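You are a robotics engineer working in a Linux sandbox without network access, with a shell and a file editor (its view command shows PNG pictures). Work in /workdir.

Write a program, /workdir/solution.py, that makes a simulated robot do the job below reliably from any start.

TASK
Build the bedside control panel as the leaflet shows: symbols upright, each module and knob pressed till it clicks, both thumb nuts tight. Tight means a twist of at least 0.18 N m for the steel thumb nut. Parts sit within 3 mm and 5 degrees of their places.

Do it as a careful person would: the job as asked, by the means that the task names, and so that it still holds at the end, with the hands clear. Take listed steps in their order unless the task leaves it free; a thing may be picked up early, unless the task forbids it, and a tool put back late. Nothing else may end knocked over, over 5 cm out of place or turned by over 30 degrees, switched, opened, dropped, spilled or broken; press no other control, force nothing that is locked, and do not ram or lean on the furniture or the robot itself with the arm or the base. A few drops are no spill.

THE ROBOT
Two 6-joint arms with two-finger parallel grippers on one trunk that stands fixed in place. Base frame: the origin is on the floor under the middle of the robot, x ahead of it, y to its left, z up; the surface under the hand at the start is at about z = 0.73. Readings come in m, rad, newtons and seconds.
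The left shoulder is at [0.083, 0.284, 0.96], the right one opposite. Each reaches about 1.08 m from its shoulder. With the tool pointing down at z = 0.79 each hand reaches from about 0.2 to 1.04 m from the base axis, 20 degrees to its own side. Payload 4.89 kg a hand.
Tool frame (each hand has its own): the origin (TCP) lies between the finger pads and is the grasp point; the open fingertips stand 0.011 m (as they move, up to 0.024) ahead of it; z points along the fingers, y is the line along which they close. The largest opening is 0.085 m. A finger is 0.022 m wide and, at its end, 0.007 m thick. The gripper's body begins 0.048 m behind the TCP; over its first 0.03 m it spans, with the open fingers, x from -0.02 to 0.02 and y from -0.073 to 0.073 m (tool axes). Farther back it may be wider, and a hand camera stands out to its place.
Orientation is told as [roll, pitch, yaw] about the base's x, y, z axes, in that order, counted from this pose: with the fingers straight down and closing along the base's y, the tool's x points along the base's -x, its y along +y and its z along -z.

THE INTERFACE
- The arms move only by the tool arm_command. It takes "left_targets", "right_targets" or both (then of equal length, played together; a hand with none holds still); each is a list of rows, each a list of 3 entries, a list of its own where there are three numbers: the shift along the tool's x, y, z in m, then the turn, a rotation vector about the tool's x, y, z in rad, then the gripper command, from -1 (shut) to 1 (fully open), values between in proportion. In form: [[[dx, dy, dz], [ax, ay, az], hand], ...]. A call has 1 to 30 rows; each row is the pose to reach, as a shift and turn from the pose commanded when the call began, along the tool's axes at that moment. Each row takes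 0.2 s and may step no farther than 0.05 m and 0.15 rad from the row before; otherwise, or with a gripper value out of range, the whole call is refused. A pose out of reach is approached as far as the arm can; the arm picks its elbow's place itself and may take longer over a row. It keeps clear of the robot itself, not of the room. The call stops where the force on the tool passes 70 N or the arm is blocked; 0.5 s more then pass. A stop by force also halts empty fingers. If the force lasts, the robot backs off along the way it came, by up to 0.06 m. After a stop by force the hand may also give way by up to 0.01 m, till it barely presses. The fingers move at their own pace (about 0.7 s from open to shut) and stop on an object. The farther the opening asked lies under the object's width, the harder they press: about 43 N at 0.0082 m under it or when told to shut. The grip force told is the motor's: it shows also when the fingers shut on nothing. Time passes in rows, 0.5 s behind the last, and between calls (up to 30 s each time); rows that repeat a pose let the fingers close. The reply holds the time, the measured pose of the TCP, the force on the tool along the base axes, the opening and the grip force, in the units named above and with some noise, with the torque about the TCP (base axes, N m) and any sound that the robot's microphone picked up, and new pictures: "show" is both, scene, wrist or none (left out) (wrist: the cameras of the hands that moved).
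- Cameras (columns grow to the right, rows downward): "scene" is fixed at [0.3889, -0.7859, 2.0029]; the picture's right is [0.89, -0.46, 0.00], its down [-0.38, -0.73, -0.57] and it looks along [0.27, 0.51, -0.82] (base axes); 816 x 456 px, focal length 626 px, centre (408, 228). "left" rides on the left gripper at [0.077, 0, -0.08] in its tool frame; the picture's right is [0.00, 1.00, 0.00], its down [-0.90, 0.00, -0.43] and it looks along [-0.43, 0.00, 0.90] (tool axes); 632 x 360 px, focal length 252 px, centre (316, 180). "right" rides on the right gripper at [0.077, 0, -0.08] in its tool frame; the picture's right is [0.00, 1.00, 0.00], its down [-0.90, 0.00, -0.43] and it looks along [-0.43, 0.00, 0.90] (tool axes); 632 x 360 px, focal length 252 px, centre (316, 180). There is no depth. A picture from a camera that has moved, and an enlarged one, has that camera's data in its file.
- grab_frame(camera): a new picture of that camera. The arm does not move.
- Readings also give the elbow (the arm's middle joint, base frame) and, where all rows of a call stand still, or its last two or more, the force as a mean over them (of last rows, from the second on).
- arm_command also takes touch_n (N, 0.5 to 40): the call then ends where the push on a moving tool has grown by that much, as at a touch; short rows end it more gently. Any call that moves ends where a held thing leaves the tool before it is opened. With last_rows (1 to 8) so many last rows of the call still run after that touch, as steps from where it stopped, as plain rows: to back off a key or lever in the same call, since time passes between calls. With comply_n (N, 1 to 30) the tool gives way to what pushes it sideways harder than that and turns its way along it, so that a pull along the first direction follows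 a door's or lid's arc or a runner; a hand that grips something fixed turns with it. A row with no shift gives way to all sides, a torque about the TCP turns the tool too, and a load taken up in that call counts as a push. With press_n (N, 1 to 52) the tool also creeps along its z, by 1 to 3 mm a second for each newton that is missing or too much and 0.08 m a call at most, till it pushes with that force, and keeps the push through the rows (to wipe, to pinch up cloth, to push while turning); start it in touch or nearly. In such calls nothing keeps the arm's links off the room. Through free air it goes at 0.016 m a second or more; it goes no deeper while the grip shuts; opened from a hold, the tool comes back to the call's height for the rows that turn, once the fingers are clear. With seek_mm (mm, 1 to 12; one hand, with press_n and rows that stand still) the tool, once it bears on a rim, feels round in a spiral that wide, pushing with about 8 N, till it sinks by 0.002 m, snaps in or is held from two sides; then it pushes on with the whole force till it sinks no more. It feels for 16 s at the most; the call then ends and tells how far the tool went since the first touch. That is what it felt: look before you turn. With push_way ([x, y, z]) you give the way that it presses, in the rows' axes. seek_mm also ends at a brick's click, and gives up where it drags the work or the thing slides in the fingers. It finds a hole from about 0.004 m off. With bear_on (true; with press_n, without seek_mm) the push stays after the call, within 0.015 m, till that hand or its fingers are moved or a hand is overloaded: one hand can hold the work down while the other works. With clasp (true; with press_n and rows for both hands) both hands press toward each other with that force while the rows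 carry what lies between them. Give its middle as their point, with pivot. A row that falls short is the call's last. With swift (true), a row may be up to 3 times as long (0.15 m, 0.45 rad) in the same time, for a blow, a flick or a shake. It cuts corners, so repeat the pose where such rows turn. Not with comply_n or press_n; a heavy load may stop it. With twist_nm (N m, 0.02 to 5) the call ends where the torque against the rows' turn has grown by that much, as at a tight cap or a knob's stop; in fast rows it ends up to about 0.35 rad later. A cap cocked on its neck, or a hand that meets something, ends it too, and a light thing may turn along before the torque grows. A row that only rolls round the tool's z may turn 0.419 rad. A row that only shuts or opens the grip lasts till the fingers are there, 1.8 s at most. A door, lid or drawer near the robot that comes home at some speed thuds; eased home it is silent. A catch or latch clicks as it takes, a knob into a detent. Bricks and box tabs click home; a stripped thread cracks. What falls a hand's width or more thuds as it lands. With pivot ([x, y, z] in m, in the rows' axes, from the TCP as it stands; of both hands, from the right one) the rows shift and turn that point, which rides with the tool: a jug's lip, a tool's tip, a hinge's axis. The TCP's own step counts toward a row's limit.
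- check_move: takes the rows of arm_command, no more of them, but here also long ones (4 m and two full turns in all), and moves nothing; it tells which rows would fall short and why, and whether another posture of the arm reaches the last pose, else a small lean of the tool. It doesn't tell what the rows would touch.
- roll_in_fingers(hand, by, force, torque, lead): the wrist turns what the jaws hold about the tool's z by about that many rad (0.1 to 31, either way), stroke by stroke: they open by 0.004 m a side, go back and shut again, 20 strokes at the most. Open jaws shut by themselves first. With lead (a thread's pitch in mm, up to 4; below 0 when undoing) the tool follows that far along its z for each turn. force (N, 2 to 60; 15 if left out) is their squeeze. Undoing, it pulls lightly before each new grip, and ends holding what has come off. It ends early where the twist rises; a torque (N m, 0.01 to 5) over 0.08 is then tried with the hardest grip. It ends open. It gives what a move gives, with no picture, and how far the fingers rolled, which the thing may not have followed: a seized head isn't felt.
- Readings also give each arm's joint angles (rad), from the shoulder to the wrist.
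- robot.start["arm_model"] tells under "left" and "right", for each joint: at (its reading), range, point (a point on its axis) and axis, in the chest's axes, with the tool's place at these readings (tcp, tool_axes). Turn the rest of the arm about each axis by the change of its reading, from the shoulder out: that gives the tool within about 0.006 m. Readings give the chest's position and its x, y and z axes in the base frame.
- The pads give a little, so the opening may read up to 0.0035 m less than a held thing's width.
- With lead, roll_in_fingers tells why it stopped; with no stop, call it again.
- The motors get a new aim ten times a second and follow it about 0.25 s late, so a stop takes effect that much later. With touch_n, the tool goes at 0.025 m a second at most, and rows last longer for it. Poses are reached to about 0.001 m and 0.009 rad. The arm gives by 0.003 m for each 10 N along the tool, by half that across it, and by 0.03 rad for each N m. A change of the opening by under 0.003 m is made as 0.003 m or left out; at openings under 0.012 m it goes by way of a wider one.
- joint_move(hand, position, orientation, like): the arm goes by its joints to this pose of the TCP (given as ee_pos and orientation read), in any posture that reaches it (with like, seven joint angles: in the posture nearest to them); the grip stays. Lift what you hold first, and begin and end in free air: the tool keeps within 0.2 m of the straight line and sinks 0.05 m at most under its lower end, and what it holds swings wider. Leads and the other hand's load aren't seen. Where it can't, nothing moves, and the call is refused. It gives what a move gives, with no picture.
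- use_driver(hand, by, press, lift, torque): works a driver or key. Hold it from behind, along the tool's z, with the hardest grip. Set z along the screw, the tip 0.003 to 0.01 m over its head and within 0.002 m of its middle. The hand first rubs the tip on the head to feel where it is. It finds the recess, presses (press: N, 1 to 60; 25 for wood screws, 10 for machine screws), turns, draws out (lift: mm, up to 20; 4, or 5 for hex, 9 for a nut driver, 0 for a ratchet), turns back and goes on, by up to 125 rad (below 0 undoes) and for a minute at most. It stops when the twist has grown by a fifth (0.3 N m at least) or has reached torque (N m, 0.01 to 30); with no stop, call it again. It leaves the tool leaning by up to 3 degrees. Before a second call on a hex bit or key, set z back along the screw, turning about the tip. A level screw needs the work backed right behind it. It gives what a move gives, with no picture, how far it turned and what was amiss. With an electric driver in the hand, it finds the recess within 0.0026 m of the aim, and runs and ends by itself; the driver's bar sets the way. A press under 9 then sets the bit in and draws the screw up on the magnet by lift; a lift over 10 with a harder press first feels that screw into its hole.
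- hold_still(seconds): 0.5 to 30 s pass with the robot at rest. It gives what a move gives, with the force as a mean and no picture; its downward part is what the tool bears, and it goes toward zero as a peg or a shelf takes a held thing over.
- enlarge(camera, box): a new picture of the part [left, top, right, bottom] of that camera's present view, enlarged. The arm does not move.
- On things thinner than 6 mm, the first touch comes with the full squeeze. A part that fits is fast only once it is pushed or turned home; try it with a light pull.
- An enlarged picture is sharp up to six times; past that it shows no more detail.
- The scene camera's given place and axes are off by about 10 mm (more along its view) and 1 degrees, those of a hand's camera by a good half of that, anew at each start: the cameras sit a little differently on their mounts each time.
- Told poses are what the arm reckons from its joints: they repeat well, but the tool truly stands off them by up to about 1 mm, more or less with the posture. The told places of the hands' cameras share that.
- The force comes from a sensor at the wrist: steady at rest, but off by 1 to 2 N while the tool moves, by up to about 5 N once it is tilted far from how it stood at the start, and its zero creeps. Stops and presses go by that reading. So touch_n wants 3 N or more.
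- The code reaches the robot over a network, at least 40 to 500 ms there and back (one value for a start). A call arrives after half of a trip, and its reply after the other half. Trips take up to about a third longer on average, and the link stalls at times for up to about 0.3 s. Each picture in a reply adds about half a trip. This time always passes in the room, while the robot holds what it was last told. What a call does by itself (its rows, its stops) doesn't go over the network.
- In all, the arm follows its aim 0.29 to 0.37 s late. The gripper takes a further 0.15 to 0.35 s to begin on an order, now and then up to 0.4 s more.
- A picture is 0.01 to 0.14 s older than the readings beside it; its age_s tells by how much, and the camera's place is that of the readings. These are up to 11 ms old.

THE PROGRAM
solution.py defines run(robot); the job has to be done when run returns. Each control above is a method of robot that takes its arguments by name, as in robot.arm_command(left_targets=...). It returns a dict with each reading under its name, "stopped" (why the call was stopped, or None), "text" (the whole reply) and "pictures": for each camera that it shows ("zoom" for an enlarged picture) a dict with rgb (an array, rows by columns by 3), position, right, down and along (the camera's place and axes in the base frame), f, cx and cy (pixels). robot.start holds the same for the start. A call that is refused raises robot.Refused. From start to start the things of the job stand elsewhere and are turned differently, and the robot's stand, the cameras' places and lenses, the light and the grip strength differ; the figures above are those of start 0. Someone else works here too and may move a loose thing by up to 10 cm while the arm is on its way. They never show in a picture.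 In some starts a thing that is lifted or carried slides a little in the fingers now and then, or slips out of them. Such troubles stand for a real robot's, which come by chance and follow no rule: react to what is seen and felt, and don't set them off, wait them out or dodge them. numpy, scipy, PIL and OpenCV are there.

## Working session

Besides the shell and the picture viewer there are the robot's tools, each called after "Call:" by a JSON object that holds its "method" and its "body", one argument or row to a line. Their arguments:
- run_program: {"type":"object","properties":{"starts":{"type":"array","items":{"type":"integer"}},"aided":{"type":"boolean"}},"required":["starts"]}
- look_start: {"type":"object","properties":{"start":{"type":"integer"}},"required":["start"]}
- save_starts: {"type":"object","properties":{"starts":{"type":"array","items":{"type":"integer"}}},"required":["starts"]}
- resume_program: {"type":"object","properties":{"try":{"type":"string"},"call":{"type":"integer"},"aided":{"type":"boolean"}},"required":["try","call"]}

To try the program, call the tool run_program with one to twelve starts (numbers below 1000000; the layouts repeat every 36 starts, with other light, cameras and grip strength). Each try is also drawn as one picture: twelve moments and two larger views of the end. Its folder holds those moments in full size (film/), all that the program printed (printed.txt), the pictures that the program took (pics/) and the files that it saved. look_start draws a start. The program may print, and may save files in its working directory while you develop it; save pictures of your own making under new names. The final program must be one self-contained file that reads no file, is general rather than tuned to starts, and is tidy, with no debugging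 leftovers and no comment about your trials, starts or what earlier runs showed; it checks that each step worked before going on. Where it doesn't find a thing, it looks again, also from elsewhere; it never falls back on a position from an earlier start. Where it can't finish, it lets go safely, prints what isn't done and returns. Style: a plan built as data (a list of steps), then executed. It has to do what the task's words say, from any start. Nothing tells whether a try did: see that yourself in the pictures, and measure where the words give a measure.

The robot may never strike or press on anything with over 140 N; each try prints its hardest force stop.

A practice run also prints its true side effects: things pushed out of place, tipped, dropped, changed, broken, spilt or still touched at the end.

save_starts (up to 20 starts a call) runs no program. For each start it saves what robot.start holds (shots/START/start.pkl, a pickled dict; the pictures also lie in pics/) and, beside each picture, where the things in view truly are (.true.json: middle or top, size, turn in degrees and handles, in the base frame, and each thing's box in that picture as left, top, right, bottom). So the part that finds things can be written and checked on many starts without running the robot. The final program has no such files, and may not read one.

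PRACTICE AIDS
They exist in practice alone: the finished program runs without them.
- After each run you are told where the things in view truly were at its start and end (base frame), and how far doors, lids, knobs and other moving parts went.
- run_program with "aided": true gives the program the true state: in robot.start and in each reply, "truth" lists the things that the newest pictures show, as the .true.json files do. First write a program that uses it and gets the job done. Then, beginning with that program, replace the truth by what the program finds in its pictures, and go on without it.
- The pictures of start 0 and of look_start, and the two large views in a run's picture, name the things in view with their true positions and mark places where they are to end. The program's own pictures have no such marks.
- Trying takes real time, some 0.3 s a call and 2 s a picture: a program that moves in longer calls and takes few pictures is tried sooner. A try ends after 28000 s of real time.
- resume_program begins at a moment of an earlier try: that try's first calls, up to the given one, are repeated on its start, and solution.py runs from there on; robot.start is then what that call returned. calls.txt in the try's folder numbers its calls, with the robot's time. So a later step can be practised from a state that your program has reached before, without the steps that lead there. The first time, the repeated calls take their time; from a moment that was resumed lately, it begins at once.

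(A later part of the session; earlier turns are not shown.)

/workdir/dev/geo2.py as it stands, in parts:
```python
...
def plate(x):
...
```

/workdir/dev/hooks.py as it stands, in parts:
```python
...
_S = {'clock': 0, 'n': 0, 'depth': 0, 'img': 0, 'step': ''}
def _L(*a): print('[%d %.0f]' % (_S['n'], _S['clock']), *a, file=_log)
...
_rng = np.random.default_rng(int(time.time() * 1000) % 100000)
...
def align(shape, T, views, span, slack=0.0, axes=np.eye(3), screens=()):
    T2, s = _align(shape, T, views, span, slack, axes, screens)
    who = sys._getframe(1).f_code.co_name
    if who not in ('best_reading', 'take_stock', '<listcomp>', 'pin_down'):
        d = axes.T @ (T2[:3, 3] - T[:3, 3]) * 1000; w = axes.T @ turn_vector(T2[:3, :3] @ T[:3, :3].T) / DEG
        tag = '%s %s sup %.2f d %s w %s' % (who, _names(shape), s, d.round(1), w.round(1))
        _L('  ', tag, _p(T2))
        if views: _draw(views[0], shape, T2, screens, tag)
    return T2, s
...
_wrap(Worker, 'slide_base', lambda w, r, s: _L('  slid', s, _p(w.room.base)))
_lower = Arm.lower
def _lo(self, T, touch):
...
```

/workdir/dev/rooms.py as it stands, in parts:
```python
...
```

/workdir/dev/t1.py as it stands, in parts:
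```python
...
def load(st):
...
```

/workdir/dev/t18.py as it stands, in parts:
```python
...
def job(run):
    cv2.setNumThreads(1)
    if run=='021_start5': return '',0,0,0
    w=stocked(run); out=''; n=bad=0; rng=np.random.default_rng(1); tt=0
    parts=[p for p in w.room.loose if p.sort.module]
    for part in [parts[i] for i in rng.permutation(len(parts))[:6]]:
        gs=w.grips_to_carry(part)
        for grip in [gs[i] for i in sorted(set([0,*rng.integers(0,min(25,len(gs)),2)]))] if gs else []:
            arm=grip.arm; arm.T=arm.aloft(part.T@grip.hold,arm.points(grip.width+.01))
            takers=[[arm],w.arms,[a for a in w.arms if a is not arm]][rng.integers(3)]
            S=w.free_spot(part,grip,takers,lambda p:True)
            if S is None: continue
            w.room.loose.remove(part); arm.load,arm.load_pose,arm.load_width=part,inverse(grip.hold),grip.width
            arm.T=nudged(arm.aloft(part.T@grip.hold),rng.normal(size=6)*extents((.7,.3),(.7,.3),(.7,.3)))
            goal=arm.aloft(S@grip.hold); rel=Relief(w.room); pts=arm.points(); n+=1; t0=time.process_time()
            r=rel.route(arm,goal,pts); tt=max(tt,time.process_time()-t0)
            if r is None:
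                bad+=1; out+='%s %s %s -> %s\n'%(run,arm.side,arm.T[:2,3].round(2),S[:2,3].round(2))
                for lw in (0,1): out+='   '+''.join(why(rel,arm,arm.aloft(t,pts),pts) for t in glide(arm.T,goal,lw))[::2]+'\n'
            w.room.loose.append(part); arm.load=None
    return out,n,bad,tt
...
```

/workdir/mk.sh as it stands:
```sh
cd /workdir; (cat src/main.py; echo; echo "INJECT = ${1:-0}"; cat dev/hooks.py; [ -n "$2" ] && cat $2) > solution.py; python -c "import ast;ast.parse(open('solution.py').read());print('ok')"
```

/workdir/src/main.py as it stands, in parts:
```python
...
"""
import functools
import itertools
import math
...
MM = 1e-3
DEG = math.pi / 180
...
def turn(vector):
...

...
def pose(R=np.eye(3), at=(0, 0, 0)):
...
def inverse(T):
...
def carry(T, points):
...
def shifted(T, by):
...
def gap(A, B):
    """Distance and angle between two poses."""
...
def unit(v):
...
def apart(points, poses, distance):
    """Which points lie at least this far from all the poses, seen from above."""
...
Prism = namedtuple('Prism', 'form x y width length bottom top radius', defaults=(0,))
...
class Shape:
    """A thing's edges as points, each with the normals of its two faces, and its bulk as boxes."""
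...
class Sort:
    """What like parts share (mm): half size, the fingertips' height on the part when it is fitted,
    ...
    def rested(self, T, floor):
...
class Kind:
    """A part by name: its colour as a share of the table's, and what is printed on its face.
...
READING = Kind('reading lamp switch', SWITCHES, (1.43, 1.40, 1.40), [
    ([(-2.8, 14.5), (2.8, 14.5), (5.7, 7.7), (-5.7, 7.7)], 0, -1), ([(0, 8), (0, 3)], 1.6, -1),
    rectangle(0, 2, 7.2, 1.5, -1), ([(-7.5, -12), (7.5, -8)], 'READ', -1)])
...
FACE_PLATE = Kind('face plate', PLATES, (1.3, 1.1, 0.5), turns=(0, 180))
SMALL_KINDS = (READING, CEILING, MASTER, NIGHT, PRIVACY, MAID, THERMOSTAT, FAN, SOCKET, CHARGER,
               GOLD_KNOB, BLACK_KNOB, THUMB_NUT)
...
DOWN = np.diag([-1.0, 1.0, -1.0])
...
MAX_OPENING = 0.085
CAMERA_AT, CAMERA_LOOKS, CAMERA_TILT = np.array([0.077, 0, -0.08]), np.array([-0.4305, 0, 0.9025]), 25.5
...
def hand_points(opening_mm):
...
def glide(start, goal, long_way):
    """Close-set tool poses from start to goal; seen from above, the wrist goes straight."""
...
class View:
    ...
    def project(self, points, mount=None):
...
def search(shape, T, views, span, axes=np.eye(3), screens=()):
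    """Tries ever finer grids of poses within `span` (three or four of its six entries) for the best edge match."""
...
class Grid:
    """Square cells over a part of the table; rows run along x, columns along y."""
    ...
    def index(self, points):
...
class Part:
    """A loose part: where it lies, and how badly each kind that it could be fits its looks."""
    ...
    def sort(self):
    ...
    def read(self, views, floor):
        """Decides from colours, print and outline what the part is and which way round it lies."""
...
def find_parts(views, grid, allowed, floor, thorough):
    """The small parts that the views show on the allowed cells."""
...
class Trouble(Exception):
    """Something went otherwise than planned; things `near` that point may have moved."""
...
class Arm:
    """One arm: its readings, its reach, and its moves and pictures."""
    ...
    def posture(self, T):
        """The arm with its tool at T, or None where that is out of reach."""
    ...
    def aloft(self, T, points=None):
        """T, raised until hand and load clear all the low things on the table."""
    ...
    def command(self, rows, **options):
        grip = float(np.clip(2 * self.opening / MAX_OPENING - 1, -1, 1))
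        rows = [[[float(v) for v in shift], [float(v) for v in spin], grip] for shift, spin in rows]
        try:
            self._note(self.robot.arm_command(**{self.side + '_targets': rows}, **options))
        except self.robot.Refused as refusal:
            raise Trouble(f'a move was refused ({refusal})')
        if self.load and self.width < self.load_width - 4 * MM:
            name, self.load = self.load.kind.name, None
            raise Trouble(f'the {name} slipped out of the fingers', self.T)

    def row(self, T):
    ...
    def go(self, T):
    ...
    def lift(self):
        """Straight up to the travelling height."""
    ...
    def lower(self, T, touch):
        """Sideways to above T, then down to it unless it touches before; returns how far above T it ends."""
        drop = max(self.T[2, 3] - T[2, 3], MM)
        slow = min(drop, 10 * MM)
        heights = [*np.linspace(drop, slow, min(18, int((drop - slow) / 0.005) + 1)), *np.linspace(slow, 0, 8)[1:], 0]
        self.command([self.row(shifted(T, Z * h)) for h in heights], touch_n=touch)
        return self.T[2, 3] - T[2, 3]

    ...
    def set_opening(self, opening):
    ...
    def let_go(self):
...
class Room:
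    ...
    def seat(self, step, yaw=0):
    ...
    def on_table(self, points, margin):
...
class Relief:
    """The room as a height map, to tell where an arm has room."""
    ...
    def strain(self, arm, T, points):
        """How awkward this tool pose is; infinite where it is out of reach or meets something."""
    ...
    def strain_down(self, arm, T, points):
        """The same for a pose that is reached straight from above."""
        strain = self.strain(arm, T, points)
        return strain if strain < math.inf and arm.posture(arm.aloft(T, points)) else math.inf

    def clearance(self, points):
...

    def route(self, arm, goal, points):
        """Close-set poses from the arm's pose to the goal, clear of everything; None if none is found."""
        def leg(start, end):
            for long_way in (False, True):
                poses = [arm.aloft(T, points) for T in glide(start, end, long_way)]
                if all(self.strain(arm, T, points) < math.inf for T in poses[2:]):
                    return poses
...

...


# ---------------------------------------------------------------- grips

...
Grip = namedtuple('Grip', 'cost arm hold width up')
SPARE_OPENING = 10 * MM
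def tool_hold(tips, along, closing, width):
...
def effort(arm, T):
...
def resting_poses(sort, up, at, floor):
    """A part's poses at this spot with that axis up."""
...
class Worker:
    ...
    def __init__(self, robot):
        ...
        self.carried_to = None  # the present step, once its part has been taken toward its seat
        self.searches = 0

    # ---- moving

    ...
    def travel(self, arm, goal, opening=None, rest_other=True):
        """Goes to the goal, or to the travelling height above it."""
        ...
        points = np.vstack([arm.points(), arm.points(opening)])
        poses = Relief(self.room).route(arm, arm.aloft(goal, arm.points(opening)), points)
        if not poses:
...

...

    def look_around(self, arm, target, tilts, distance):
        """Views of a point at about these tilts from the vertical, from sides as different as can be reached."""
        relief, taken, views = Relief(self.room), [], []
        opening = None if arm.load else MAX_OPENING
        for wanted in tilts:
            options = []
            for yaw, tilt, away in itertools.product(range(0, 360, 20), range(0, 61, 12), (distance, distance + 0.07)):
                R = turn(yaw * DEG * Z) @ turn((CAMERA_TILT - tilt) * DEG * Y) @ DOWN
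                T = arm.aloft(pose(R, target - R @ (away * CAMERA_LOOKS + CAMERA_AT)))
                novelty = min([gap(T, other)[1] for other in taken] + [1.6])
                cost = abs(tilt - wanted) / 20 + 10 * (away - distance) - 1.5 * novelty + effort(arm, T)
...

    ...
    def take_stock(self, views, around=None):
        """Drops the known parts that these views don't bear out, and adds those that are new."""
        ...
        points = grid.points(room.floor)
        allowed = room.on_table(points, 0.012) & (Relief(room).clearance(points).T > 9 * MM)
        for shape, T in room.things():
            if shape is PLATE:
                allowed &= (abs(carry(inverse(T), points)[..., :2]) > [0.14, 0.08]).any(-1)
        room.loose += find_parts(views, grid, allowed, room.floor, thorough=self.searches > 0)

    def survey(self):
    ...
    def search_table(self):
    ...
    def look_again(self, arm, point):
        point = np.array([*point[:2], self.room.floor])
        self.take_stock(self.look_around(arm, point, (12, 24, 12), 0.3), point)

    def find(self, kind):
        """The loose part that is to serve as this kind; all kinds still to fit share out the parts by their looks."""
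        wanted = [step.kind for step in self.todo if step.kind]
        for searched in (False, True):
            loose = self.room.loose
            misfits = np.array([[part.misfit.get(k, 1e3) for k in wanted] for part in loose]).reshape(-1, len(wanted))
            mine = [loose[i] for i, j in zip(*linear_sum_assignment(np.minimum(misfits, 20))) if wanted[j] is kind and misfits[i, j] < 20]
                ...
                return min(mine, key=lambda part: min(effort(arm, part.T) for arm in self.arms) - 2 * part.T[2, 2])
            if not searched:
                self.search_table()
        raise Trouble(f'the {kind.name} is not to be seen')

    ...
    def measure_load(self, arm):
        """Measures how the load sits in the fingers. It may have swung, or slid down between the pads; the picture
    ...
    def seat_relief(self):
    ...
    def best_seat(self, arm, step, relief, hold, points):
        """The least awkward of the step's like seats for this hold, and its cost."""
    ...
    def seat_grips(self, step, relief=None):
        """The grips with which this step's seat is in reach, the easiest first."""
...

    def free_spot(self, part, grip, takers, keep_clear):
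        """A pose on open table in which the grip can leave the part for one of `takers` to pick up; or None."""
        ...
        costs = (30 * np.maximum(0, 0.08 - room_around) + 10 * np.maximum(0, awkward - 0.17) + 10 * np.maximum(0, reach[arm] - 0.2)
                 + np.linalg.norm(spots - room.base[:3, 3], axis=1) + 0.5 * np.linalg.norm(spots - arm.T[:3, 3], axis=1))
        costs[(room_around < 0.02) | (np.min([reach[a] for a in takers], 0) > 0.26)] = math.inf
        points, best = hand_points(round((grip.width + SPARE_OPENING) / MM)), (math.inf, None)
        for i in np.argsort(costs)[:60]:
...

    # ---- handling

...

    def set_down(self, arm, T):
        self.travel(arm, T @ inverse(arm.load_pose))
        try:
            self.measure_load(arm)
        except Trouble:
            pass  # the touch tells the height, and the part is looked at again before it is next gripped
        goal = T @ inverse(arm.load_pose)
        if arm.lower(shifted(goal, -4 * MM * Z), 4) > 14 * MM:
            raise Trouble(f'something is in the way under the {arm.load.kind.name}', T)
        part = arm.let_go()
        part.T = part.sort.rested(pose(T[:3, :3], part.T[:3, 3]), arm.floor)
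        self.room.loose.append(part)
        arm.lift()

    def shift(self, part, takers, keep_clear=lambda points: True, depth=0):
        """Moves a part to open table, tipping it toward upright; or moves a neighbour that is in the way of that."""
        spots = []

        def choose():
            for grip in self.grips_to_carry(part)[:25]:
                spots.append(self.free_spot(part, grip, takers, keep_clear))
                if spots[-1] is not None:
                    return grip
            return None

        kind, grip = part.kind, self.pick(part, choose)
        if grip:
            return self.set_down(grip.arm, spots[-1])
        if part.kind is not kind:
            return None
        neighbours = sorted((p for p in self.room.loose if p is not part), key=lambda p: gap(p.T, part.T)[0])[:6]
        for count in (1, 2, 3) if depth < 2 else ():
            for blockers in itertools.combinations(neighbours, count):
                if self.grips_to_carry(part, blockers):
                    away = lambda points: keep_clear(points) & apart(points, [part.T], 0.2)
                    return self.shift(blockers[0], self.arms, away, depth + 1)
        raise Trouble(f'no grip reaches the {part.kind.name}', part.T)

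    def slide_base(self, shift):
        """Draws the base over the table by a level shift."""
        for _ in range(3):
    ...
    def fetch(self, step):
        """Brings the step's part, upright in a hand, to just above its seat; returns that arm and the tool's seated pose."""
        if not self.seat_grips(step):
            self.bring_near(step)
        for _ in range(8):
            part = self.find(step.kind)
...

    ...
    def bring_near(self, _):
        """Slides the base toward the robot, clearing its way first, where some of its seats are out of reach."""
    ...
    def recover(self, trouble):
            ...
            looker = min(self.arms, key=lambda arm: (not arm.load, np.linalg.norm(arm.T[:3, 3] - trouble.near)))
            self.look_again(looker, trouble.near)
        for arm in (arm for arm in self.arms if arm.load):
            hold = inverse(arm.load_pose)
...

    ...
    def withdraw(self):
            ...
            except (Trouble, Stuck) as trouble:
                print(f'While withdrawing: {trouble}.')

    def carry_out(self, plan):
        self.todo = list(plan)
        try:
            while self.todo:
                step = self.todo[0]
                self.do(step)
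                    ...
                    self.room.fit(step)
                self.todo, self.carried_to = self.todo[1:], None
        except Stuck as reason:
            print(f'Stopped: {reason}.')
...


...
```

```bash
cd /workdir; python - <<'EOF'
s=open('src/main.py').read()
def rep(a,b,n=1):
    global s
    assert s.count(a)==n,(s.count(a),a)
    s=s.replace(a,b)

# stand-in kind
rep('''SMALL_KINDS = (READING,''','''STRAY = Kind('stray part', Sort(Shape([Prism('box', 0, 0, 50, 50, -25, 25)]), (25, 25, 25), 0, 0), (1, 1, 1))
SMALL_KINDS = (READING,''')

# slip: where the part may lie
rep('''        rows = [[[float(v) for v in shift], [float(v) for v in spin], grip] for shift, spin in rows]
        try:
''','''        rows = [[[float(v) for v in shift], [float(v) for v in spin], grip] for shift, spin in rows]
        start = self.T[:3, 3]
        try:
''')
rep('''            name, self.load = self.load.kind.name, None
            raise Trouble(f'the {name} slipped out of the fingers', self.T)
''','''            name, self.load, back = self.load.kind.name, None, start - self.T[:3, 3]  # the stop comes late
            raise Trouble(f'the {name} slipped out of the fingers', shifted(self.T, unit(back) * min(np.linalg.norm(back), 0.08)))
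''')

# lower
rep('''        drop = max(self.T[2, 3] - T[2, 3], MM)
        slow =''','''        drop = max(self.T[2, 3] - T[2, 3], MM)
        distance, angle = gap(self.T, shifted(T, Z * drop))
        if distance > 0.025 or angle > 0.1:
            self.go(shifted(T, Z * drop))
        slow =''')

# relief
rep('''        return strain if strain < math.inf and arm.posture(arm.aloft(T, points)) else math.inf
''','''        return strain if strain < math.inf and self.strain(arm, arm.aloft(T, points), points) < math.inf else math.inf
''')
a=s.index('    def route(self'); b=s.index('# ---------------------------------------------------------------- grips')
s=s[:a]+'''    def route(self, arm, start, goal, points):
        """Close-set poses from start to goal, clear of everything; None if none is found.
        Both ends have been checked before, so the poses right beside them may fall a little outside the limits."""
        def passable(T):
            at_end = any(distance < 0.02 and angle < 0.1 for distance, angle in (gap(T, start), gap(T, goal)))
            return at_end or self.strain(arm, T, points) < math.inf

        def leg(first, last):
            for long_way in (False, True):
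                poses = [arm.aloft(T, points) for T in glide(first, last, long_way)]
                if all(map(passable, poses)):
                    return poses
            return None

        middle = (start[:3, 3] + goal[:3, 3]) / 2
        places = [(max(middle[0] - x, 0.48), np.clip(middle[1], -0.35, 0.3)) for x in (0.12, 0.25)] + [(0.6, -0.15 * arm.sign)]
        vias = [pose(turn(yaw * DEG * Z) @ DOWN, (*place, arm.floor + 0.15)) for place in places for yaw in (0, 90, -90, 150, -150)]
        poses = leg(start, goal)
        for via in vias:
            if poses:
                break
            outward = leg(start, via)
            onward = outward and leg(via, goal)
            poses = onward and outward + onward
        return poses


'''+s[b:]
rep('''.route(arm, arm.aloft(goal, arm.points(opening)), points)''','''.route(arm, arm.T, arm.aloft(goal, arm.points(opening)), points)''')

# free spot
a=s.index('        points, best = hand_points(round((grip.width + SPARE_OPENING) / MM)), (math.inf, None)'); b=s.index('    # ---- handling')
s=s[:a]+'''        hand, start, options = hand_points(round((grip.width + SPARE_OPENING) / MM)), part.T @ grip.hold, [(math.inf, None)]
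        for i in np.argsort(costs)[:60]:
            if costs[i] >= options[min(8, len(options)) - 1][0] - 0.2:
                break
            options += [(costs[i] + relief.strain_down(arm, T @ grip.hold, hand) + 0.15 * gap(T @ grip.hold, start)[1], T)
                        for T in resting_poses(part.sort, grip.up, spots[i], arm.floor)]
            options.sort(key=lambda option: option[0])
        loaded = np.vstack([hand, carry(inverse(grip.hold), part.sort.skin)])
        return next((T for cost, T in options[:8] if cost < math.inf
                     and relief.route(arm, arm.aloft(start, loaded), arm.aloft(T @ grip.hold, loaded), loaded)), None)

'''+s[b:]
rep('''                 + np.linalg.norm(spots - room.base[:3, 3], axis=1) + 0.5 * np.linalg.norm(spots - arm.T[:3, 3], axis=1))
''','''                 + np.linalg.norm(spots - room.base[:3, 3], axis=1) + 0.5 * np.linalg.norm(spots - arm.T[:3, 3], axis=1)
                 + 0.3 * ~room.on_table(spots, 0.15))
''')

# look_around
rep('''    def look_around(self, arm, target, tilts, distance):
        """Views of a point at about these tilts from the vertical, from sides as different as can be reached."""
        relief, taken, views = Relief(self.room), [], []
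        opening = None if arm.load else MAX_OPENING
''','''    def look_around(self, arm, target, tilts, distance, high=0):
        """Views of a point at about these tilts from the vertical, from sides as different as can be reached.
        The point shows `high` degrees above the picture's middle, away from the fingers."""
        relief, taken, views = Relief(self.room), [], []
        opening, ray = None if arm.load else MAX_OPENING, turn(high * DEG * Y) @ CAMERA_LOOKS
''')
rep('''                R = turn(yaw * DEG * Z) @ turn((CAMERA_TILT - tilt) * DEG * Y) @ DOWN
                T = arm.aloft(pose(R, target - R @ (away * CAMERA_LOOKS + CAMERA_AT)))
''','''                R = turn((yaw + 7 * self.searches) * DEG * Z) @ turn((CAMERA_TILT - high - tilt) * DEG * Y) @ DOWN
                T = arm.aloft(pose(R, target - R @ (away * ray + CAMERA_AT)))
''')
rep('''(12, 24, 12), 0.3), point)''','''(12, 24, 12), 0.3, high=12), point)''')

# junk that overlaps known things
rep('''        allowed = room.on_table(points, 0.012) & (Relief(room).clearance(points).T > 9 * MM)
''','''        relief = Relief(room)
        allowed = room.on_table(points, 0.012) & (relief.clearance(points).T > 9 * MM)
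''')
rep('''        room.loose += find_parts(views, grid, allowed, room.floor, thorough=self.searches > 0)
''','''        found = find_parts(views, grid, allowed, room.floor, thorough=self.searches > 0)
        room.loose += [part for part in found if relief.clearance(carry(part.T, 0.7 * part.sort.skin)).all()]
''')

# find
rep('''        for searched in (False, True):
            loose = self.room.loose
''','''        for search in (lambda: None, self.search_table, self.search_strays):
            search()
            loose = self.room.loose
''')
rep('''            if not searched:
                self.search_table()
''','')
rep('''    def find(self, kind):''','''    def search_strays(self):
        """Looks for a missing part where it would not lie flat: where it was lost, on the base and on the face plate."""
        places = [self.room.base[:3, 3]] + [part.T[:3, 3] for part in self.room.loose if part.kind is FACE_PLATE]
        any(self.clear_stray(place) for place in self.unsettled[-1:] + places)

    def find(self, kind):''')
rep('''        self.searches = 0
''','''        self.searches = 0
        self.unsettled = []  # places of the present step's troubles
''')

# set_down
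a=s.index('    def set_down(self'); b=s.index('    def shift(self')
s=s[:a]+'''    def set_down(self, arm, T):
        stray = arm.load.kind is STRAY
        self.travel(arm, T @ inverse(arm.load_pose))
        if not stray:
            with contextlib.suppress(Trouble):  # the touch tells the height, and the next grip begins with a look
                self.measure_load(arm)
        doubt = 42 * MM if stray else 4 * MM
        if arm.lower(shifted(T @ inverse(arm.load_pose), -doubt * Z), 4) > doubt + 10 * MM:
            raise Trouble(f'something is in the way under the {arm.load.kind.name}', T)
        part = arm.let_go()
        if stray:
            return self.look_again(arm, T[:3, 3])
        part.T = part.sort.rested(pose(T[:3, :3], part.T[:3, 3]), arm.floor)
        self.room.loose.append(part)
        arm.lift()

    def clear_stray(self, point):
        """Looks near a point for a part that lies askew or on top of something, and puts it on open table.
        Tells whether there was one."""
        room, point = self.room, np.array([*point[:2], self.room.floor + 0.03])
        self.searches += 1
        looker = min(self.arms, key=lambda arm: abs(np.linalg.norm(point - arm.root) - 0.6))
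        views = self.look_around(looker, point, (24, 24, 12, 24, 24), 0.27, high=12)
        self.take_stock(views, point)
        grid, relief = Grid(point - 0.22, point + 0.22, MM), Relief(room)
        cells = grid.points(room.floor)
        known = np.where(room.on_table(cells, 0) & ~apart(cells, [pose(at=point)], 0.17), relief.ample[relief.cells(cells)].T, 1)
        top = find_stray(views, grid, known, looker.floor)
        if top is None:
            return False
        part = Part(STRAY, pose(at=[*(top[:, :2].min(0) + top[:, :2].max(0)) / 2, np.percentile(top[:, 2], 80) - STRAY.sort.half[2]]))
        for grip in self.stray_grips(part, top)[:10]:
            spot = self.free_spot(part, grip, self.arms, lambda points: apart(points, [part.T], 0.1))
            if spot is not None:
                break
        else:
            raise Trouble('no grip reaches a stray part', part.T)
        arm = grip.arm
        room.loose.append(part)
        try:
            self.travel(arm, shifted(part.T @ grip.hold, 0.04 * Z), grip.width + SPARE_OPENING)
        finally:
            room.loose.remove(part)
        if arm.lower(part.T @ grip.hold, 4) > 6 * MM:
            raise Trouble('the fingers met something at a stray part', part.T)
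        arm.set_opening(0)
        arm.command([arm.row(shifted(arm.T, Z * h * MM)) for h in (*range(5, 31, 5), 30)], touch_n=8)
        if arm.stopped or arm.width < 9 * MM:
            arm.set_opening(grip.width + SPARE_OPENING)
            raise Trouble('a stray part could not be lifted', part.T)
        arm.load, arm.load_pose, arm.load_width = part, inverse(grip.hold), arm.width
        self.set_down(arm, spot)
        return True

'''+s[b:]
rep('import functools\n','import contextlib\nimport functools\n')
rep('''    def free_spot(self, part''','''    def stray_grips(self, part, top):
        """Grips from above on a thing of which only some points of its top are known; best are deep, wide and square to it."""
        relief, grips, points = Relief(self.room), [], top - part.T[:3, 3]
        frames = [turn(yaw * DEG * Z) for yaw in range(0, 360, 10)]
        bounds = [np.percentile(points @ R, (1, 99), axis=0)[:, :2] for R in frames]
        areas = [np.prod(high - low) for low, high in bounds]
        for R, (low, high), area in zip(frames, bounds, areas):
            for arm, lean, depth, margin in itertools.product(self.arms, (0, -20, 20), (18, 12, 7), (12, 5, -2)):
                width = max(high[1] - low[1], 26 * MM) + margin * MM
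                if area < 1.15 * min(areas) and width + SPARE_OPENING < MAX_OPENING:
                    hold = tool_hold(R @ [*(low + high) / 2, part.sort.half[2] - depth * MM], R @ turn(lean * DEG * Y) @ -Z, R @ Y, width)
                    cost = relief.strain_down(arm, part.T @ hold, arm.points(width + SPARE_OPENING)) + effort(arm, part.T @ hold)
                    grips.append(Grip(cost + 10 * area / min(areas) + abs(lean) / 10 - depth / 3 - margin / 5, arm, hold, width, Z))
        return sorted((grip for grip in grips if grip.cost < math.inf), key=lambda grip: grip.cost)

    def free_spot(self, part''')

# fetch
rep('''        if not self.seat_grips(step):
            self.bring_near(step)
''','''        if self.unsettled and np.linalg.norm(self.unsettled[-1][:2] - self.room.base[:2, 3]) < 0.28:
            self.clear_stray(self.room.base[:3, 3])
        if not self.seat_grips(step):
            self.bring_near(step)
''')
rep('''            self.look_again(looker, trouble.near)
''','''            self.unsettled.append(trouble.near)
            self.look_again(looker, trouble.near)
''')
rep('''                self.todo, self.carried_to = self.todo[1:], None
''','''                self.todo, self.carried_to, self.unsettled = self.todo[1:], None, []
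''')
rep('''                print(f'While withdrawing: {trouble}.')
''','''                print(f'While withdrawing: {trouble}.')
        for arm in (arm for arm in self.arms if arm.load):
            with contextlib.suppress(Trouble):
                arm.lower(shifted(arm.T, Z * (arm.floor - arm.T[2, 3])), 4)
                arm.let_go()
                arm.lift()
''')
open('src/main.py','w').write(s)

h=open('dev/hooks.py').read()
h=h.replace("'<listcomp>', 'pin_down')","'<listcomp>', 'pin_down', 'on_rim')")
h=h.replace("_lower = Arm.lower",'''_fs = find_stray
def find_stray(views, grid, known, floor):
    b = _fs(views, grid, known, floor)
    _L('  stray', None if b is None else (len(b), b.mean(0).round(3), np.round(cv2.minAreaRect(b[:, :2].astype(np.float32))[1], 3), np.percentile(b[:, 2], (5, 80, 95)).round(3)), 'cpu %.0f' % time.process_time())
    ims = []
    for v in views[:4]:
        im = v.pixels.clip(0, 255).astype(np.uint8)
        if b is not None:
            for u in v.project(b[::3]).astype(int).clip(0, v.size - 1): im[u[1], u[0]] = (0, 255, 0)
        ims.append(im[:300, 116:516])
    cv2.imwrite('s%04d.jpg' % _S['n'], np.hstack(ims)[..., ::-1], [1, 85])
    w = _S['w']; pickle.dump(dict(mount=views[0].mount, told=[v.told for v in views], known=known.astype(np.float16), low=grid.low, floor=floor, n=_S['n']), open('s%04d.pkl' % _S['n'], 'wb'))
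    return b
_lower = Arm.lower''')
open('dev/hooks.py','w').write(h)
EOF
cd dev; sed -i 's/rel.route(arm,goal,pts)/rel.route(arm,arm.T,goal,pts)/' t18.py; export OMP_NUM_THREADS=1 OPENBLAS_NUM_THREADS=1; time timeout 500 python t18.py
```

```text
342 0 0.40991509799999903
real	0m18.000s
user	0m33.631s
sys	0m1.070s
```

```bash
cd /workdir; cat > dev/drop.py <<'EOF'

_hover = Worker.hover
_dropped = set()
Worker.ATTEMPTS = 6
def _hv(self, arm, step, hold, opening=None):
    k = len(self.todo)
    if arm.load and k not in _dropped and step.kind is not FACE_PLATE and (step.kind.sort.round or _rng.random() < 0.45):
        _dropped.add(k)
        cost, yaw = self.best_seat(arm, step, self.seat_relief(), hold, arm.points())
        for _ in range(20):
            T = self.room.seat(step, yaw) @ pose(turn(_rng.normal() * .3 * Z)) @ hold
            at = carry(self.room.base, [np.clip(step.seat[0] + _rng.normal() * .04, -.125, .125), _rng.uniform(-.07, .07), 0])
            T[:2, 3] = at[:2]
            if Relief(self.room).strain(arm, arm.aloft(T), arm.points()) < 2: break
        self.travel(arm, T)
        _L('INJECT drop', arm.load.kind.name, carry(inverse(self.room.base), T[:3, 3]).round(3))
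        self.robot.arm_command(**{arm.side + '_targets': [[[0, 0, 0], [0, 0, 0], 2 * (arm.load_width + .012) / .085 - 1]]})
        arm.set_opening(0)
    return _hover(self, arm, step, hold, opening)
Worker.hover = _hv
EOF
sh mk.sh 0 dev/drop.py
```

```text
ok
```

Call:
{"method": "run_program", "body": {
  "starts": [119,121,122,125]
}}

```text
start 119: the program ran to its end; ended at 455 s after 221 calls; force stops 0; side effects: none; picture: runs/024_start119/film.png
truly, at the start (base frame, m): bedside panel base middle [0.782, -0.018, 0.752], turned -90.0 degrees; face plate middle [0.866, -0.41, 0.743], turned 64.0 degrees; reading lamp switch middle [0.944, 0.376, 0.741], turned 18.0 degrees; ceiling light switch middle [0.568, 0.119, 0.741], turned -98.0 degrees; master switch middle [0.774, 0.466, 0.741], turned -164.0 degrees; night light switch middle [0.78, 0.216, 0.741], turned 61.0 degrees; privacy switch middle [0.636, 0.186, 0.741], turned -10.0 degrees; maid call switch middle [0.84, 0.284, 0.741], turned 115.0 degrees; ceiling light switch middle [0.94, 0.241, 0.741], turned -94.0 degrees; reading lamp switch middle [0.8, 0.37, 0.741], turned -145.0 degrees; thermostat module middle [0.872, 0.206, 0.748], turned -104.0 degrees; thermostat knob middle [0.578, 0.029, 0.738], turned 161.0 degrees; socket module middle [0.918, -0.053, 0.744], turned -5.0 degrees; charger module middle [0.931, 0.083, 0.744], turned -119.0 degrees; fan speed module middle [0.649, -0.03, 0.748], turned 133.0 degrees; fan speed knob middle [0.922, -0.15, 0.738], turned -1.0 degrees
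truly, at the end (base frame, m): bedside panel base middle [0.782, -0.018, 0.752], turned -90.0 degrees; face plate middle [0.866, -0.41, 0.743], turned 64.0 degrees; ceiling light switch middle [0.568, 0.119, 0.741], turned -98.0 degrees; night light switch middle [0.78, 0.216, 0.741], turned 61.0 degrees; privacy switch middle [0.636, 0.186, 0.741], turned -10.0 degrees; maid call switch middle [0.84, 0.284, 0.741], turned 115.0 degrees; ceiling light switch middle [0.94, 0.241, 0.741], turned -94.0 degrees; thermostat module middle [0.816, 0.059, 0.76], turned -90.0 degrees; thermostat knob middle [0.578, 0.029, 0.738], turned 161.0 degrees; socket module middle [0.816, 0.008, 0.756], turned -90.0 degrees; charger module middle [0.816, -0.043, 0.756], turned -90.0 degrees; fan speed module middle [0.661, -0.348, 0.748], turned -93.0 degrees; fan speed knob middle [0.922, -0.15, 0.738], turned -1.0 degrees; steel thumb nut middle [0.669, -0.208, 0.737], turned -57.0 degrees; steel thumb nut middle [0.91, -0.215, 0.737], turned -87.0 degrees
Trying again: the fan speed module slipped out of the fingers.
Trying again: the thermostat module is no longer where it was.
Trying again: the thermostat module is no longer where it was.
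Trying again: the thermostat module is no longer where it was.
Trying again: the thermostat module is no longer where it was.
Trying again: the thermostat module is no longer where it was.
Stopped: the thermostat module is no longer where it was.
Not done: fan speed module, reading lamp switch, ceiling light switch, master switch, night light switch, privacy switch, maid call switch, ceiling light switch, reading lamp switch, face plate, steel thumb nut, steel thumb nut, thermostat knob, fan speed knob.

start 121: the program ran to its end; ended at 429 s after 214 calls; force stops 0; side effects: none; picture: runs/024_start121/film.png
truly, at the start (base frame, m): bedside panel base middle [0.629, -0.081, 0.752], turned -49.0 degrees; face plate middle [0.522, -0.429, 0.743], turned -172.0 degrees; reading lamp switch middle [0.627, 0.127, 0.741], turned -159.0 degrees; ceiling light switch middle [0.696, 0.205, 0.741], turned 156.0 degrees; master switch middle [0.556, 0.252, 0.741], turned -169.0 degrees; night light switch middle [0.558, 0.337, 0.741], turned -11.0 degrees; privacy switch middle [0.545, 0.13, 0.741], turned 138.0 degrees; maid call switch middle [0.642, 0.323, 0.741], turned -46.0 degrees; ceiling light switch middle [0.635, 0.219, 0.741], turned -19.0 degrees; reading lamp switch middle [0.475, 0.273, 0.741], turned 28.0 degrees; thermostat module middle [0.677, 0.429, 0.748], turned -167.0 degrees; thermostat knob middle [0.453, -0.208, 0.738], turned -76.0 degrees; socket module middle [0.842, 0.184, 0.744], turned 4.0 degrees; charger module middle [0.815, 0.283, 0.744], turned 154.0 degrees; fan speed module middle [0.732, 0.138, 0.748], turned -176.0 degrees; fan speed knob middle [0.378, -0.193, 0.738], turned -45.0 degrees
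truly, at the end (base frame, m): bedside panel base middle [0.629, -0.081, 0.752], turned -49.0 degrees; face plate middle [0.522, -0.429, 0.743], turned -172.0 degrees; reading lamp switch middle [0.627, 0.127, 0.741], turned -159.0 degrees; ceiling light switch middle [0.696, 0.205, 0.741], turned 156.0 degrees; master switch middle [0.556, 0.252, 0.741], turned -169.0 degrees; night light switch middle [0.558, 0.337, 0.741], turned -11.0 degrees; privacy switch middle [0.545, 0.13, 0.741], turned 138.0 degrees; maid call switch middle [0.642, 0.323, 0.741], turned -46.0 degrees; ceiling light switch middle [0.635, 0.219, 0.741], turned -19.0 degrees; reading lamp switch middle [0.475, 0.273, 0.741], turned 28.0 degrees; thermostat module middle [0.605, -0.001, 0.76], turned -49.0 degrees; thermostat knob middle [0.453, -0.208, 0.738], turned -76.0 degrees; socket module middle [0.638, -0.039, 0.756], turned -49.0 degrees; charger module middle [0.673, -0.079, 0.764], turned -49.0 degrees; fan speed module middle [0.732, 0.138, 0.748], turned -176.0 degrees; fan speed knob middle [0.378, -0.193, 0.738], turned -45.0 degrees
Trying again: the thermostat module slipped out of the fingers.
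Trying again: the charger module does not show on its seat.
Trying again: the charger module did not click.
Trying again: the charger module did not click.
Trying again: the charger module did not click.
Trying again: the charger module did not click.
Trying again: the charger module did not click.
Stopped: the charger module did not click.
Not done: charger module, fan speed module, reading lamp switch, ceiling light switch, master switch, night light switch, privacy switch, maid call switch, ceiling light switch, reading lamp switch, face plate, steel thumb nut, steel thumb nut, thermostat knob, fan speed knob.

start 122: the program ran to its end; ended at 1251 s after 506 calls; force stops 0; side effects: none; picture: runs/024_start122/film.png
truly, at the start (base frame, m): bedside panel base middle [0.534, -0.025, 0.752], turned 173.0 degrees; face plate middle [0.577, -0.404, 0.743], turned -115.0 degrees; reading lamp switch middle [0.704, 0.192, 0.741], turned -37.0 degrees; ceiling light switch middle [0.611, 0.14, 0.741], turned 119.0 degrees; master switch middle [0.74, 0.112, 0.741], turned -135.0 degrees; night light switch middle [0.534, 0.168, 0.741], turned 81.0 degrees; privacy switch middle [0.607, -0.201, 0.741], turned -127.0 degrees; maid call switch middle [0.425, 0.17, 0.741], turned -4.0 degrees; ceiling light switch middle [0.483, 0.109, 0.741], turned 164.0 degrees; reading lamp switch middle [0.458, 0.392, 0.741], turned 175.0 degrees; thermostat module middle [0.351, 0.202, 0.748], turned -54.0 degrees; thermostat knob middle [0.417, -0.149, 0.738], turned 68.0 degrees; socket module middle [0.734, 0.374, 0.744], turned 53.0 degrees; charger module middle [0.629, 0.263, 0.744], turned -58.0 degrees; fan speed module middle [0.758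, 0.019, 0.748], turned 114.0 degrees; fan speed knob middle [0.72, -0.135, 0.738], turned -159.0 degrees
truly, at the end (base frame, m): bedside panel base middle [0.534, -0.025, 0.752], turned 173.0 degrees; face plate middle [0.577, -0.404, 0.743], turned -115.0 degrees; reading lamp switch middle [0.704, 0.192, 0.741], turned -37.0 degrees; ceiling light switch middle [0.703, -0.053, 0.741], turned -179.0 degrees; master switch middle [0.576, 0.004, 0.756], turned 174.0 degrees; night light switch middle [0.55, 0.007, 0.756], turned 174.0 degrees; privacy switch middle [0.545, -0.021, 0.782], turned 173.0 degrees; maid call switch middle [0.425, 0.17, 0.741], turned -4.0 degrees; ceiling light switch middle [0.601, 0.002, 0.756], turned 173.0 degrees; reading lamp switch middle [0.626, -0.001, 0.756], turned 174.0 degrees; thermostat module middle [0.606, -0.068, 0.76], turned 173.0 degrees; thermostat knob middle [0.417, -0.149, 0.738], turned 68.0 degrees; socket module middle [0.555, -0.062, 0.756], turned -7.0 degrees; charger module middle [0.505, -0.056, 0.756], turned 173.0 degrees; fan speed module middle [0.454, -0.05, 0.76], turned 173.0 degrees; fan speed knob middle [0.72, -0.135, 0.738], turned -159.0 degrees
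Trying again: the ceiling light switch is no longer where it was.
Trying again: the ceiling light switch slipped out of the fingers.
Trying again: the master switch is no longer where it was.
Trying again: the night light switch slipped out of the fingers.
Trying again: the privacy switch slipped out of the fingers.
Trying again: the fingers met something at a stray part.
Trying again: the fingers met something at a stray part.
Trying again: the fingers met something at a stray part.
Trying again: the fingers met something at a stray part.
Trying again: the fingers met something at a stray part.
Stopped: the fingers met something at a stray part.
Not done: privacy switch, maid call switch, ceiling light switch, reading lamp switch, face plate, steel thumb nut, steel thumb nut, thermostat knob, fan speed knob.

start 125: the program ran to its end; ended at 1266 s after 513 calls; force stops 0; side effects: none; picture: runs/024_start125/film.png
truly, at the start (base frame, m): bedside panel base middle [0.732, -0.068, 0.752], turned -90.0 degrees; face plate middle [0.782, -0.43, 0.743], turned -132.0 degrees; reading lamp switch middle [0.783, 0.268, 0.741], turned 178.0 degrees; ceiling light switch middle [0.79, 0.183, 0.741], turned -128.0 degrees; master switch middle [0.881, 0.274, 0.741], turned -77.0 degrees; night light switch middle [0.584, 0.084, 0.741], turned -116.0 degrees; privacy switch middle [0.802, 0.124, 0.744], turned -75.0 degrees; maid call switch middle [0.741, 0.447, 0.741], turned 42.0 degrees; ceiling light switch middle [0.864, 0.199, 0.741], turned 138.0 degrees; reading lamp switch middle [0.563, 0.348, 0.741], turned -77.0 degrees; thermostat module middle [0.974, 0.251, 0.748], turned -67.0 degrees; thermostat knob middle [0.857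, -0.162, 0.738], turned 59.0 degrees; socket module middle [0.849, 0.04, 0.744], turned 177.0 degrees; charger module middle [0.626, 0.243, 0.744], turned 133.0 degrees; fan speed module middle [0.89, -0.075, 0.748], turned -2.0 degrees; fan speed knob middle [0.587, 0.023, 0.738], turned -131.0 degrees
truly, at the end (base frame, m): bedside panel base middle [0.732, -0.068, 0.752], turned -90.0 degrees; face plate middle [0.782, -0.43, 0.743], turned -132.0 degrees; reading lamp switch middle [0.783, 0.268, 0.741], turned 178.0 degrees; ceiling light switch middle [0.79, 0.183, 0.741], turned -128.0 degrees; master switch middle [0.698, -0.029, 0.756], turned -90.0 degrees; night light switch middle [0.84, -0.004, 0.741], turned 135.0 degrees; privacy switch middle [0.802, 0.124, 0.744], turned -75.0 degrees; maid call switch middle [0.741, 0.447, 0.741], turned 42.0 degrees; ceiling light switch middle [0.698, -0.004, 0.756], turned -90.0 degrees; reading lamp switch middle [0.698, 0.022, 0.756], turned -90.0 degrees; thermostat module middle [0.766, 0.009, 0.76], turned -90.0 degrees; thermostat knob middle [0.857, -0.162, 0.738], turned 59.0 degrees; socket module middle [0.766, -0.042, 0.756], turned 90.0 degrees; charger module middle [0.766, -0.093, 0.756], turned -90.0 degrees; fan speed module middle [0.766, -0.144, 0.761], turned -90.0 degrees; fan speed knob middle [0.587, 0.023, 0.738], turned -131.0 degrees
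Trying again: the thermostat module slipped out of the fingers.
Trying again: the thermostat module slipped out of the fingers.
Trying again: the thermostat module slipped out of the fingers.
Trying again: the thermostat module is no longer where it was.
Trying again: the charger module slipped out of the fingers.
Trying again: the night light switch slipped out of the fingers.
Trying again: no grip reaches the night light switch.
Trying again: no grip reaches the night light switch.
Trying again: no grip reaches the night light switch.
Trying again: no grip reaches the night light switch.
Trying again: no grip reaches the night light switch.
Stopped: no grip reaches the night light switch.
Not done: night light switch, privacy switch, maid call switch, ceiling light switch, reading lamp switch, face plate, steel thumb nut, steel thumb nut, thermostat knob, fan speed knob.
```

```bash
cd /workdir; grep -n -A42 "INJECT" runs/024_start119/log.txt | cut -c1-190 | head -75
```

```text
126:[135 274] INJECT drop fan speed module [ 0.031 -0.065  0.051]
127-[136 276]     r {} [0.7172, -0.0482, 0.8365] F [-0.3, 0.2, -0.5] Tz -0.02 w 0.0562   
128-[137 277]     r {} [0.7172, -0.0482, 0.8365] F [-0.4, 0.1, -0.5] Tz -0.02 w 0.0   
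129-[137 277] TROUBLE the fan speed module slipped out of the fingers (0.7173 -0.0482 0.8365)
130-[138 279]     r {} [0.7172, -0.0482, 0.8365] F [-0.2, 0.1, -0.4] Tz -0.01 w 0.0099   
131-[144 289] stock 13 cpu 45
132-[144 289]       thermostat knob (0.5769 0.0294 0.7360) up[0 0 1] sup 0.82 [5.9, 14.9]
133-[144 289]       steel thumb nut (0.6685 -0.2086 0.7354) up[0 0 1] sup 0.81 [-1.2, 10.1]
134-[146 304]    measure_base PANEL sup 0.93 d [-0.  -0.2 -0. ] w [0.  0.  0.1] (0.7813 -0.0175 0.7278)
135-[147 304]    sits DIAL sup 0.47 d [ 3.  -0.5 -3.2] w [-0.  -0.3 -0.3] (0.8184 -0.0944 0.7553)
136-[157 320] stock 13 cpu 56
137-[157 320]       fan speed knob (0.9211 -0.1513 0.7360) up[0 0 1] sup 0.81 [3.5, 14.9]
138-[157 320]   stray (624, array([ 0.639, -0.038,  0.758]), array([0.055, 0.028]), array([0.744, 0.764, 0.768])) cpu 59
139-[159 340]     r {'touch_n': 4} [0.6395, -0.0413, 0.7635] F [0.1, 0.2, 0.1] Tz 0.0 w 0.0749   
140-[159 340]     lower from [  0.1   0.7 -48.5] short 0.0 off [0.4 0.3] 0.4 deg
141-[160 342]     r {} [0.6395, -0.0413, 0.7639] F [0.3, 0.3, -0.1] Tz 0.0 w 0.0536   
142-[161 344]     r {'touch_n': 8} [0.6393, -0.0413, 0.7939] F [0.7, 0.1, -0.6] Tz -0.02 w 0.0536   
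143-[164 353]     r {'touch_n': 4} [0.6763, -0.351, 0.7635] F [0.7, 0.1, 0.9] Tz 0.01 w 0.0536 stopped in row 17 (right hand): the force on the tool changed by as much as was asked; the comm
144-[164 353]     lower from [   0.4    0.5 -111.8] short 28.0 off [0.7 0.3] 0.4 deg
145-[165 354]     r {} [0.6763, -0.351, 0.7635] F [0.2, 0.2, -0.1] Tz 0.01 w 0.0619   
146-[173 370] stock 14 cpu 61
147-[173 370]       steel thumb nut (0.6686 -0.2081 0.7348) up[0 0 1] sup 0.81 [-1.2, 10.1]
148-[173 370]       thermostat module (0.6562 -0.3489 0.7427) up[ 0  0 -1] sup 0.61 [12.5, 12.5]
149-[173 370]   set down (0.6750 -0.3500 0.7528)
150-[175 374]    inspect DIAL sup 0.50 d [0.7 0.4 0. ] w [-0.  -0.  -0.4] (0.6569 -0.3486 0.7419)
151-[175 374] TROUBLE the thermostat module is no longer where it was (0.6562 -0.3489 0.7427)
152-[181 385] stock 14 cpu 63
153-[181 385]       steel thumb nut (0.6685 -0.2086 0.7353) up[0 0 1] sup 0.81 [-1.2, 10.1]
154-[181 385]       thermostat module (0.6560 -0.3480 0.7427) up[ 0  0 -1] sup 0.59 [12.9, 12.9]
155-[183 390]    measure_base PANEL sup 0.93 d [ 0.4 -0.   0.3] w [ 0.  -0.  -0.1] (0.7816 -0.0175 0.7281)
156-[184 390]    sits DIAL sup 0.49 d [ 1.8 -0.6 -0.4] w [0.5 0.1 0.8] (0.8175 -0.0946 0.7584)
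157-[186 392]    inspect DIAL sup 0.44 d [-0.9  0.3  0. ] w [-0.   0.  -0.6] (0.6551 -0.3477 0.7419)
158-[186 392] TROUBLE the thermostat module is no longer where it was (0.6560 -0.3480 0.7427)
159-[192 404] stock 14 cpu 66
160-[192 404]       steel thumb nut (0.6681 -0.2086 0.7357) up[0 0 1] sup 0.81 [-1.2, 10.1]
161-[192 404]       thermostat module (0.6561 -0.3486 0.7427) up[ 0  0 -1] sup 0.65 [12.6, 12.6]
162-[194 408]    measure_base PANEL sup 0.94 d [-0.3  0.   0.2] w [0.  0.  0.1] (0.7813 -0.0175 0.7281)
163-[195 408]    sits DIAL sup 0.44 d [ 2.8 -0.6 -3.6] w [-0.  -0.1 -0.2] (0.8182 -0.0945 0.7552)
164-[197 412]    inspect DIAL sup 0.42 d [-1.   0.4  0.1] w [0.  0.  0.7] (0.6550 -0.3482 0.7419)
165-[197 412] TROUBLE the thermostat module is no longer where it was (0.6561 -0.3486 0.7427)
166-[203 422] stock 14 cpu 68
167-[203 422]       steel thumb nut (0.6688 -0.2080 0.7352) up[0 0 1] sup 0.81 [-1.2, 10.1]
168-[203 422]       thermostat module (0.6560 -0.3478 0.7426) up[ 0  0 -1] sup 0.62 [12.2, 12.2]
```

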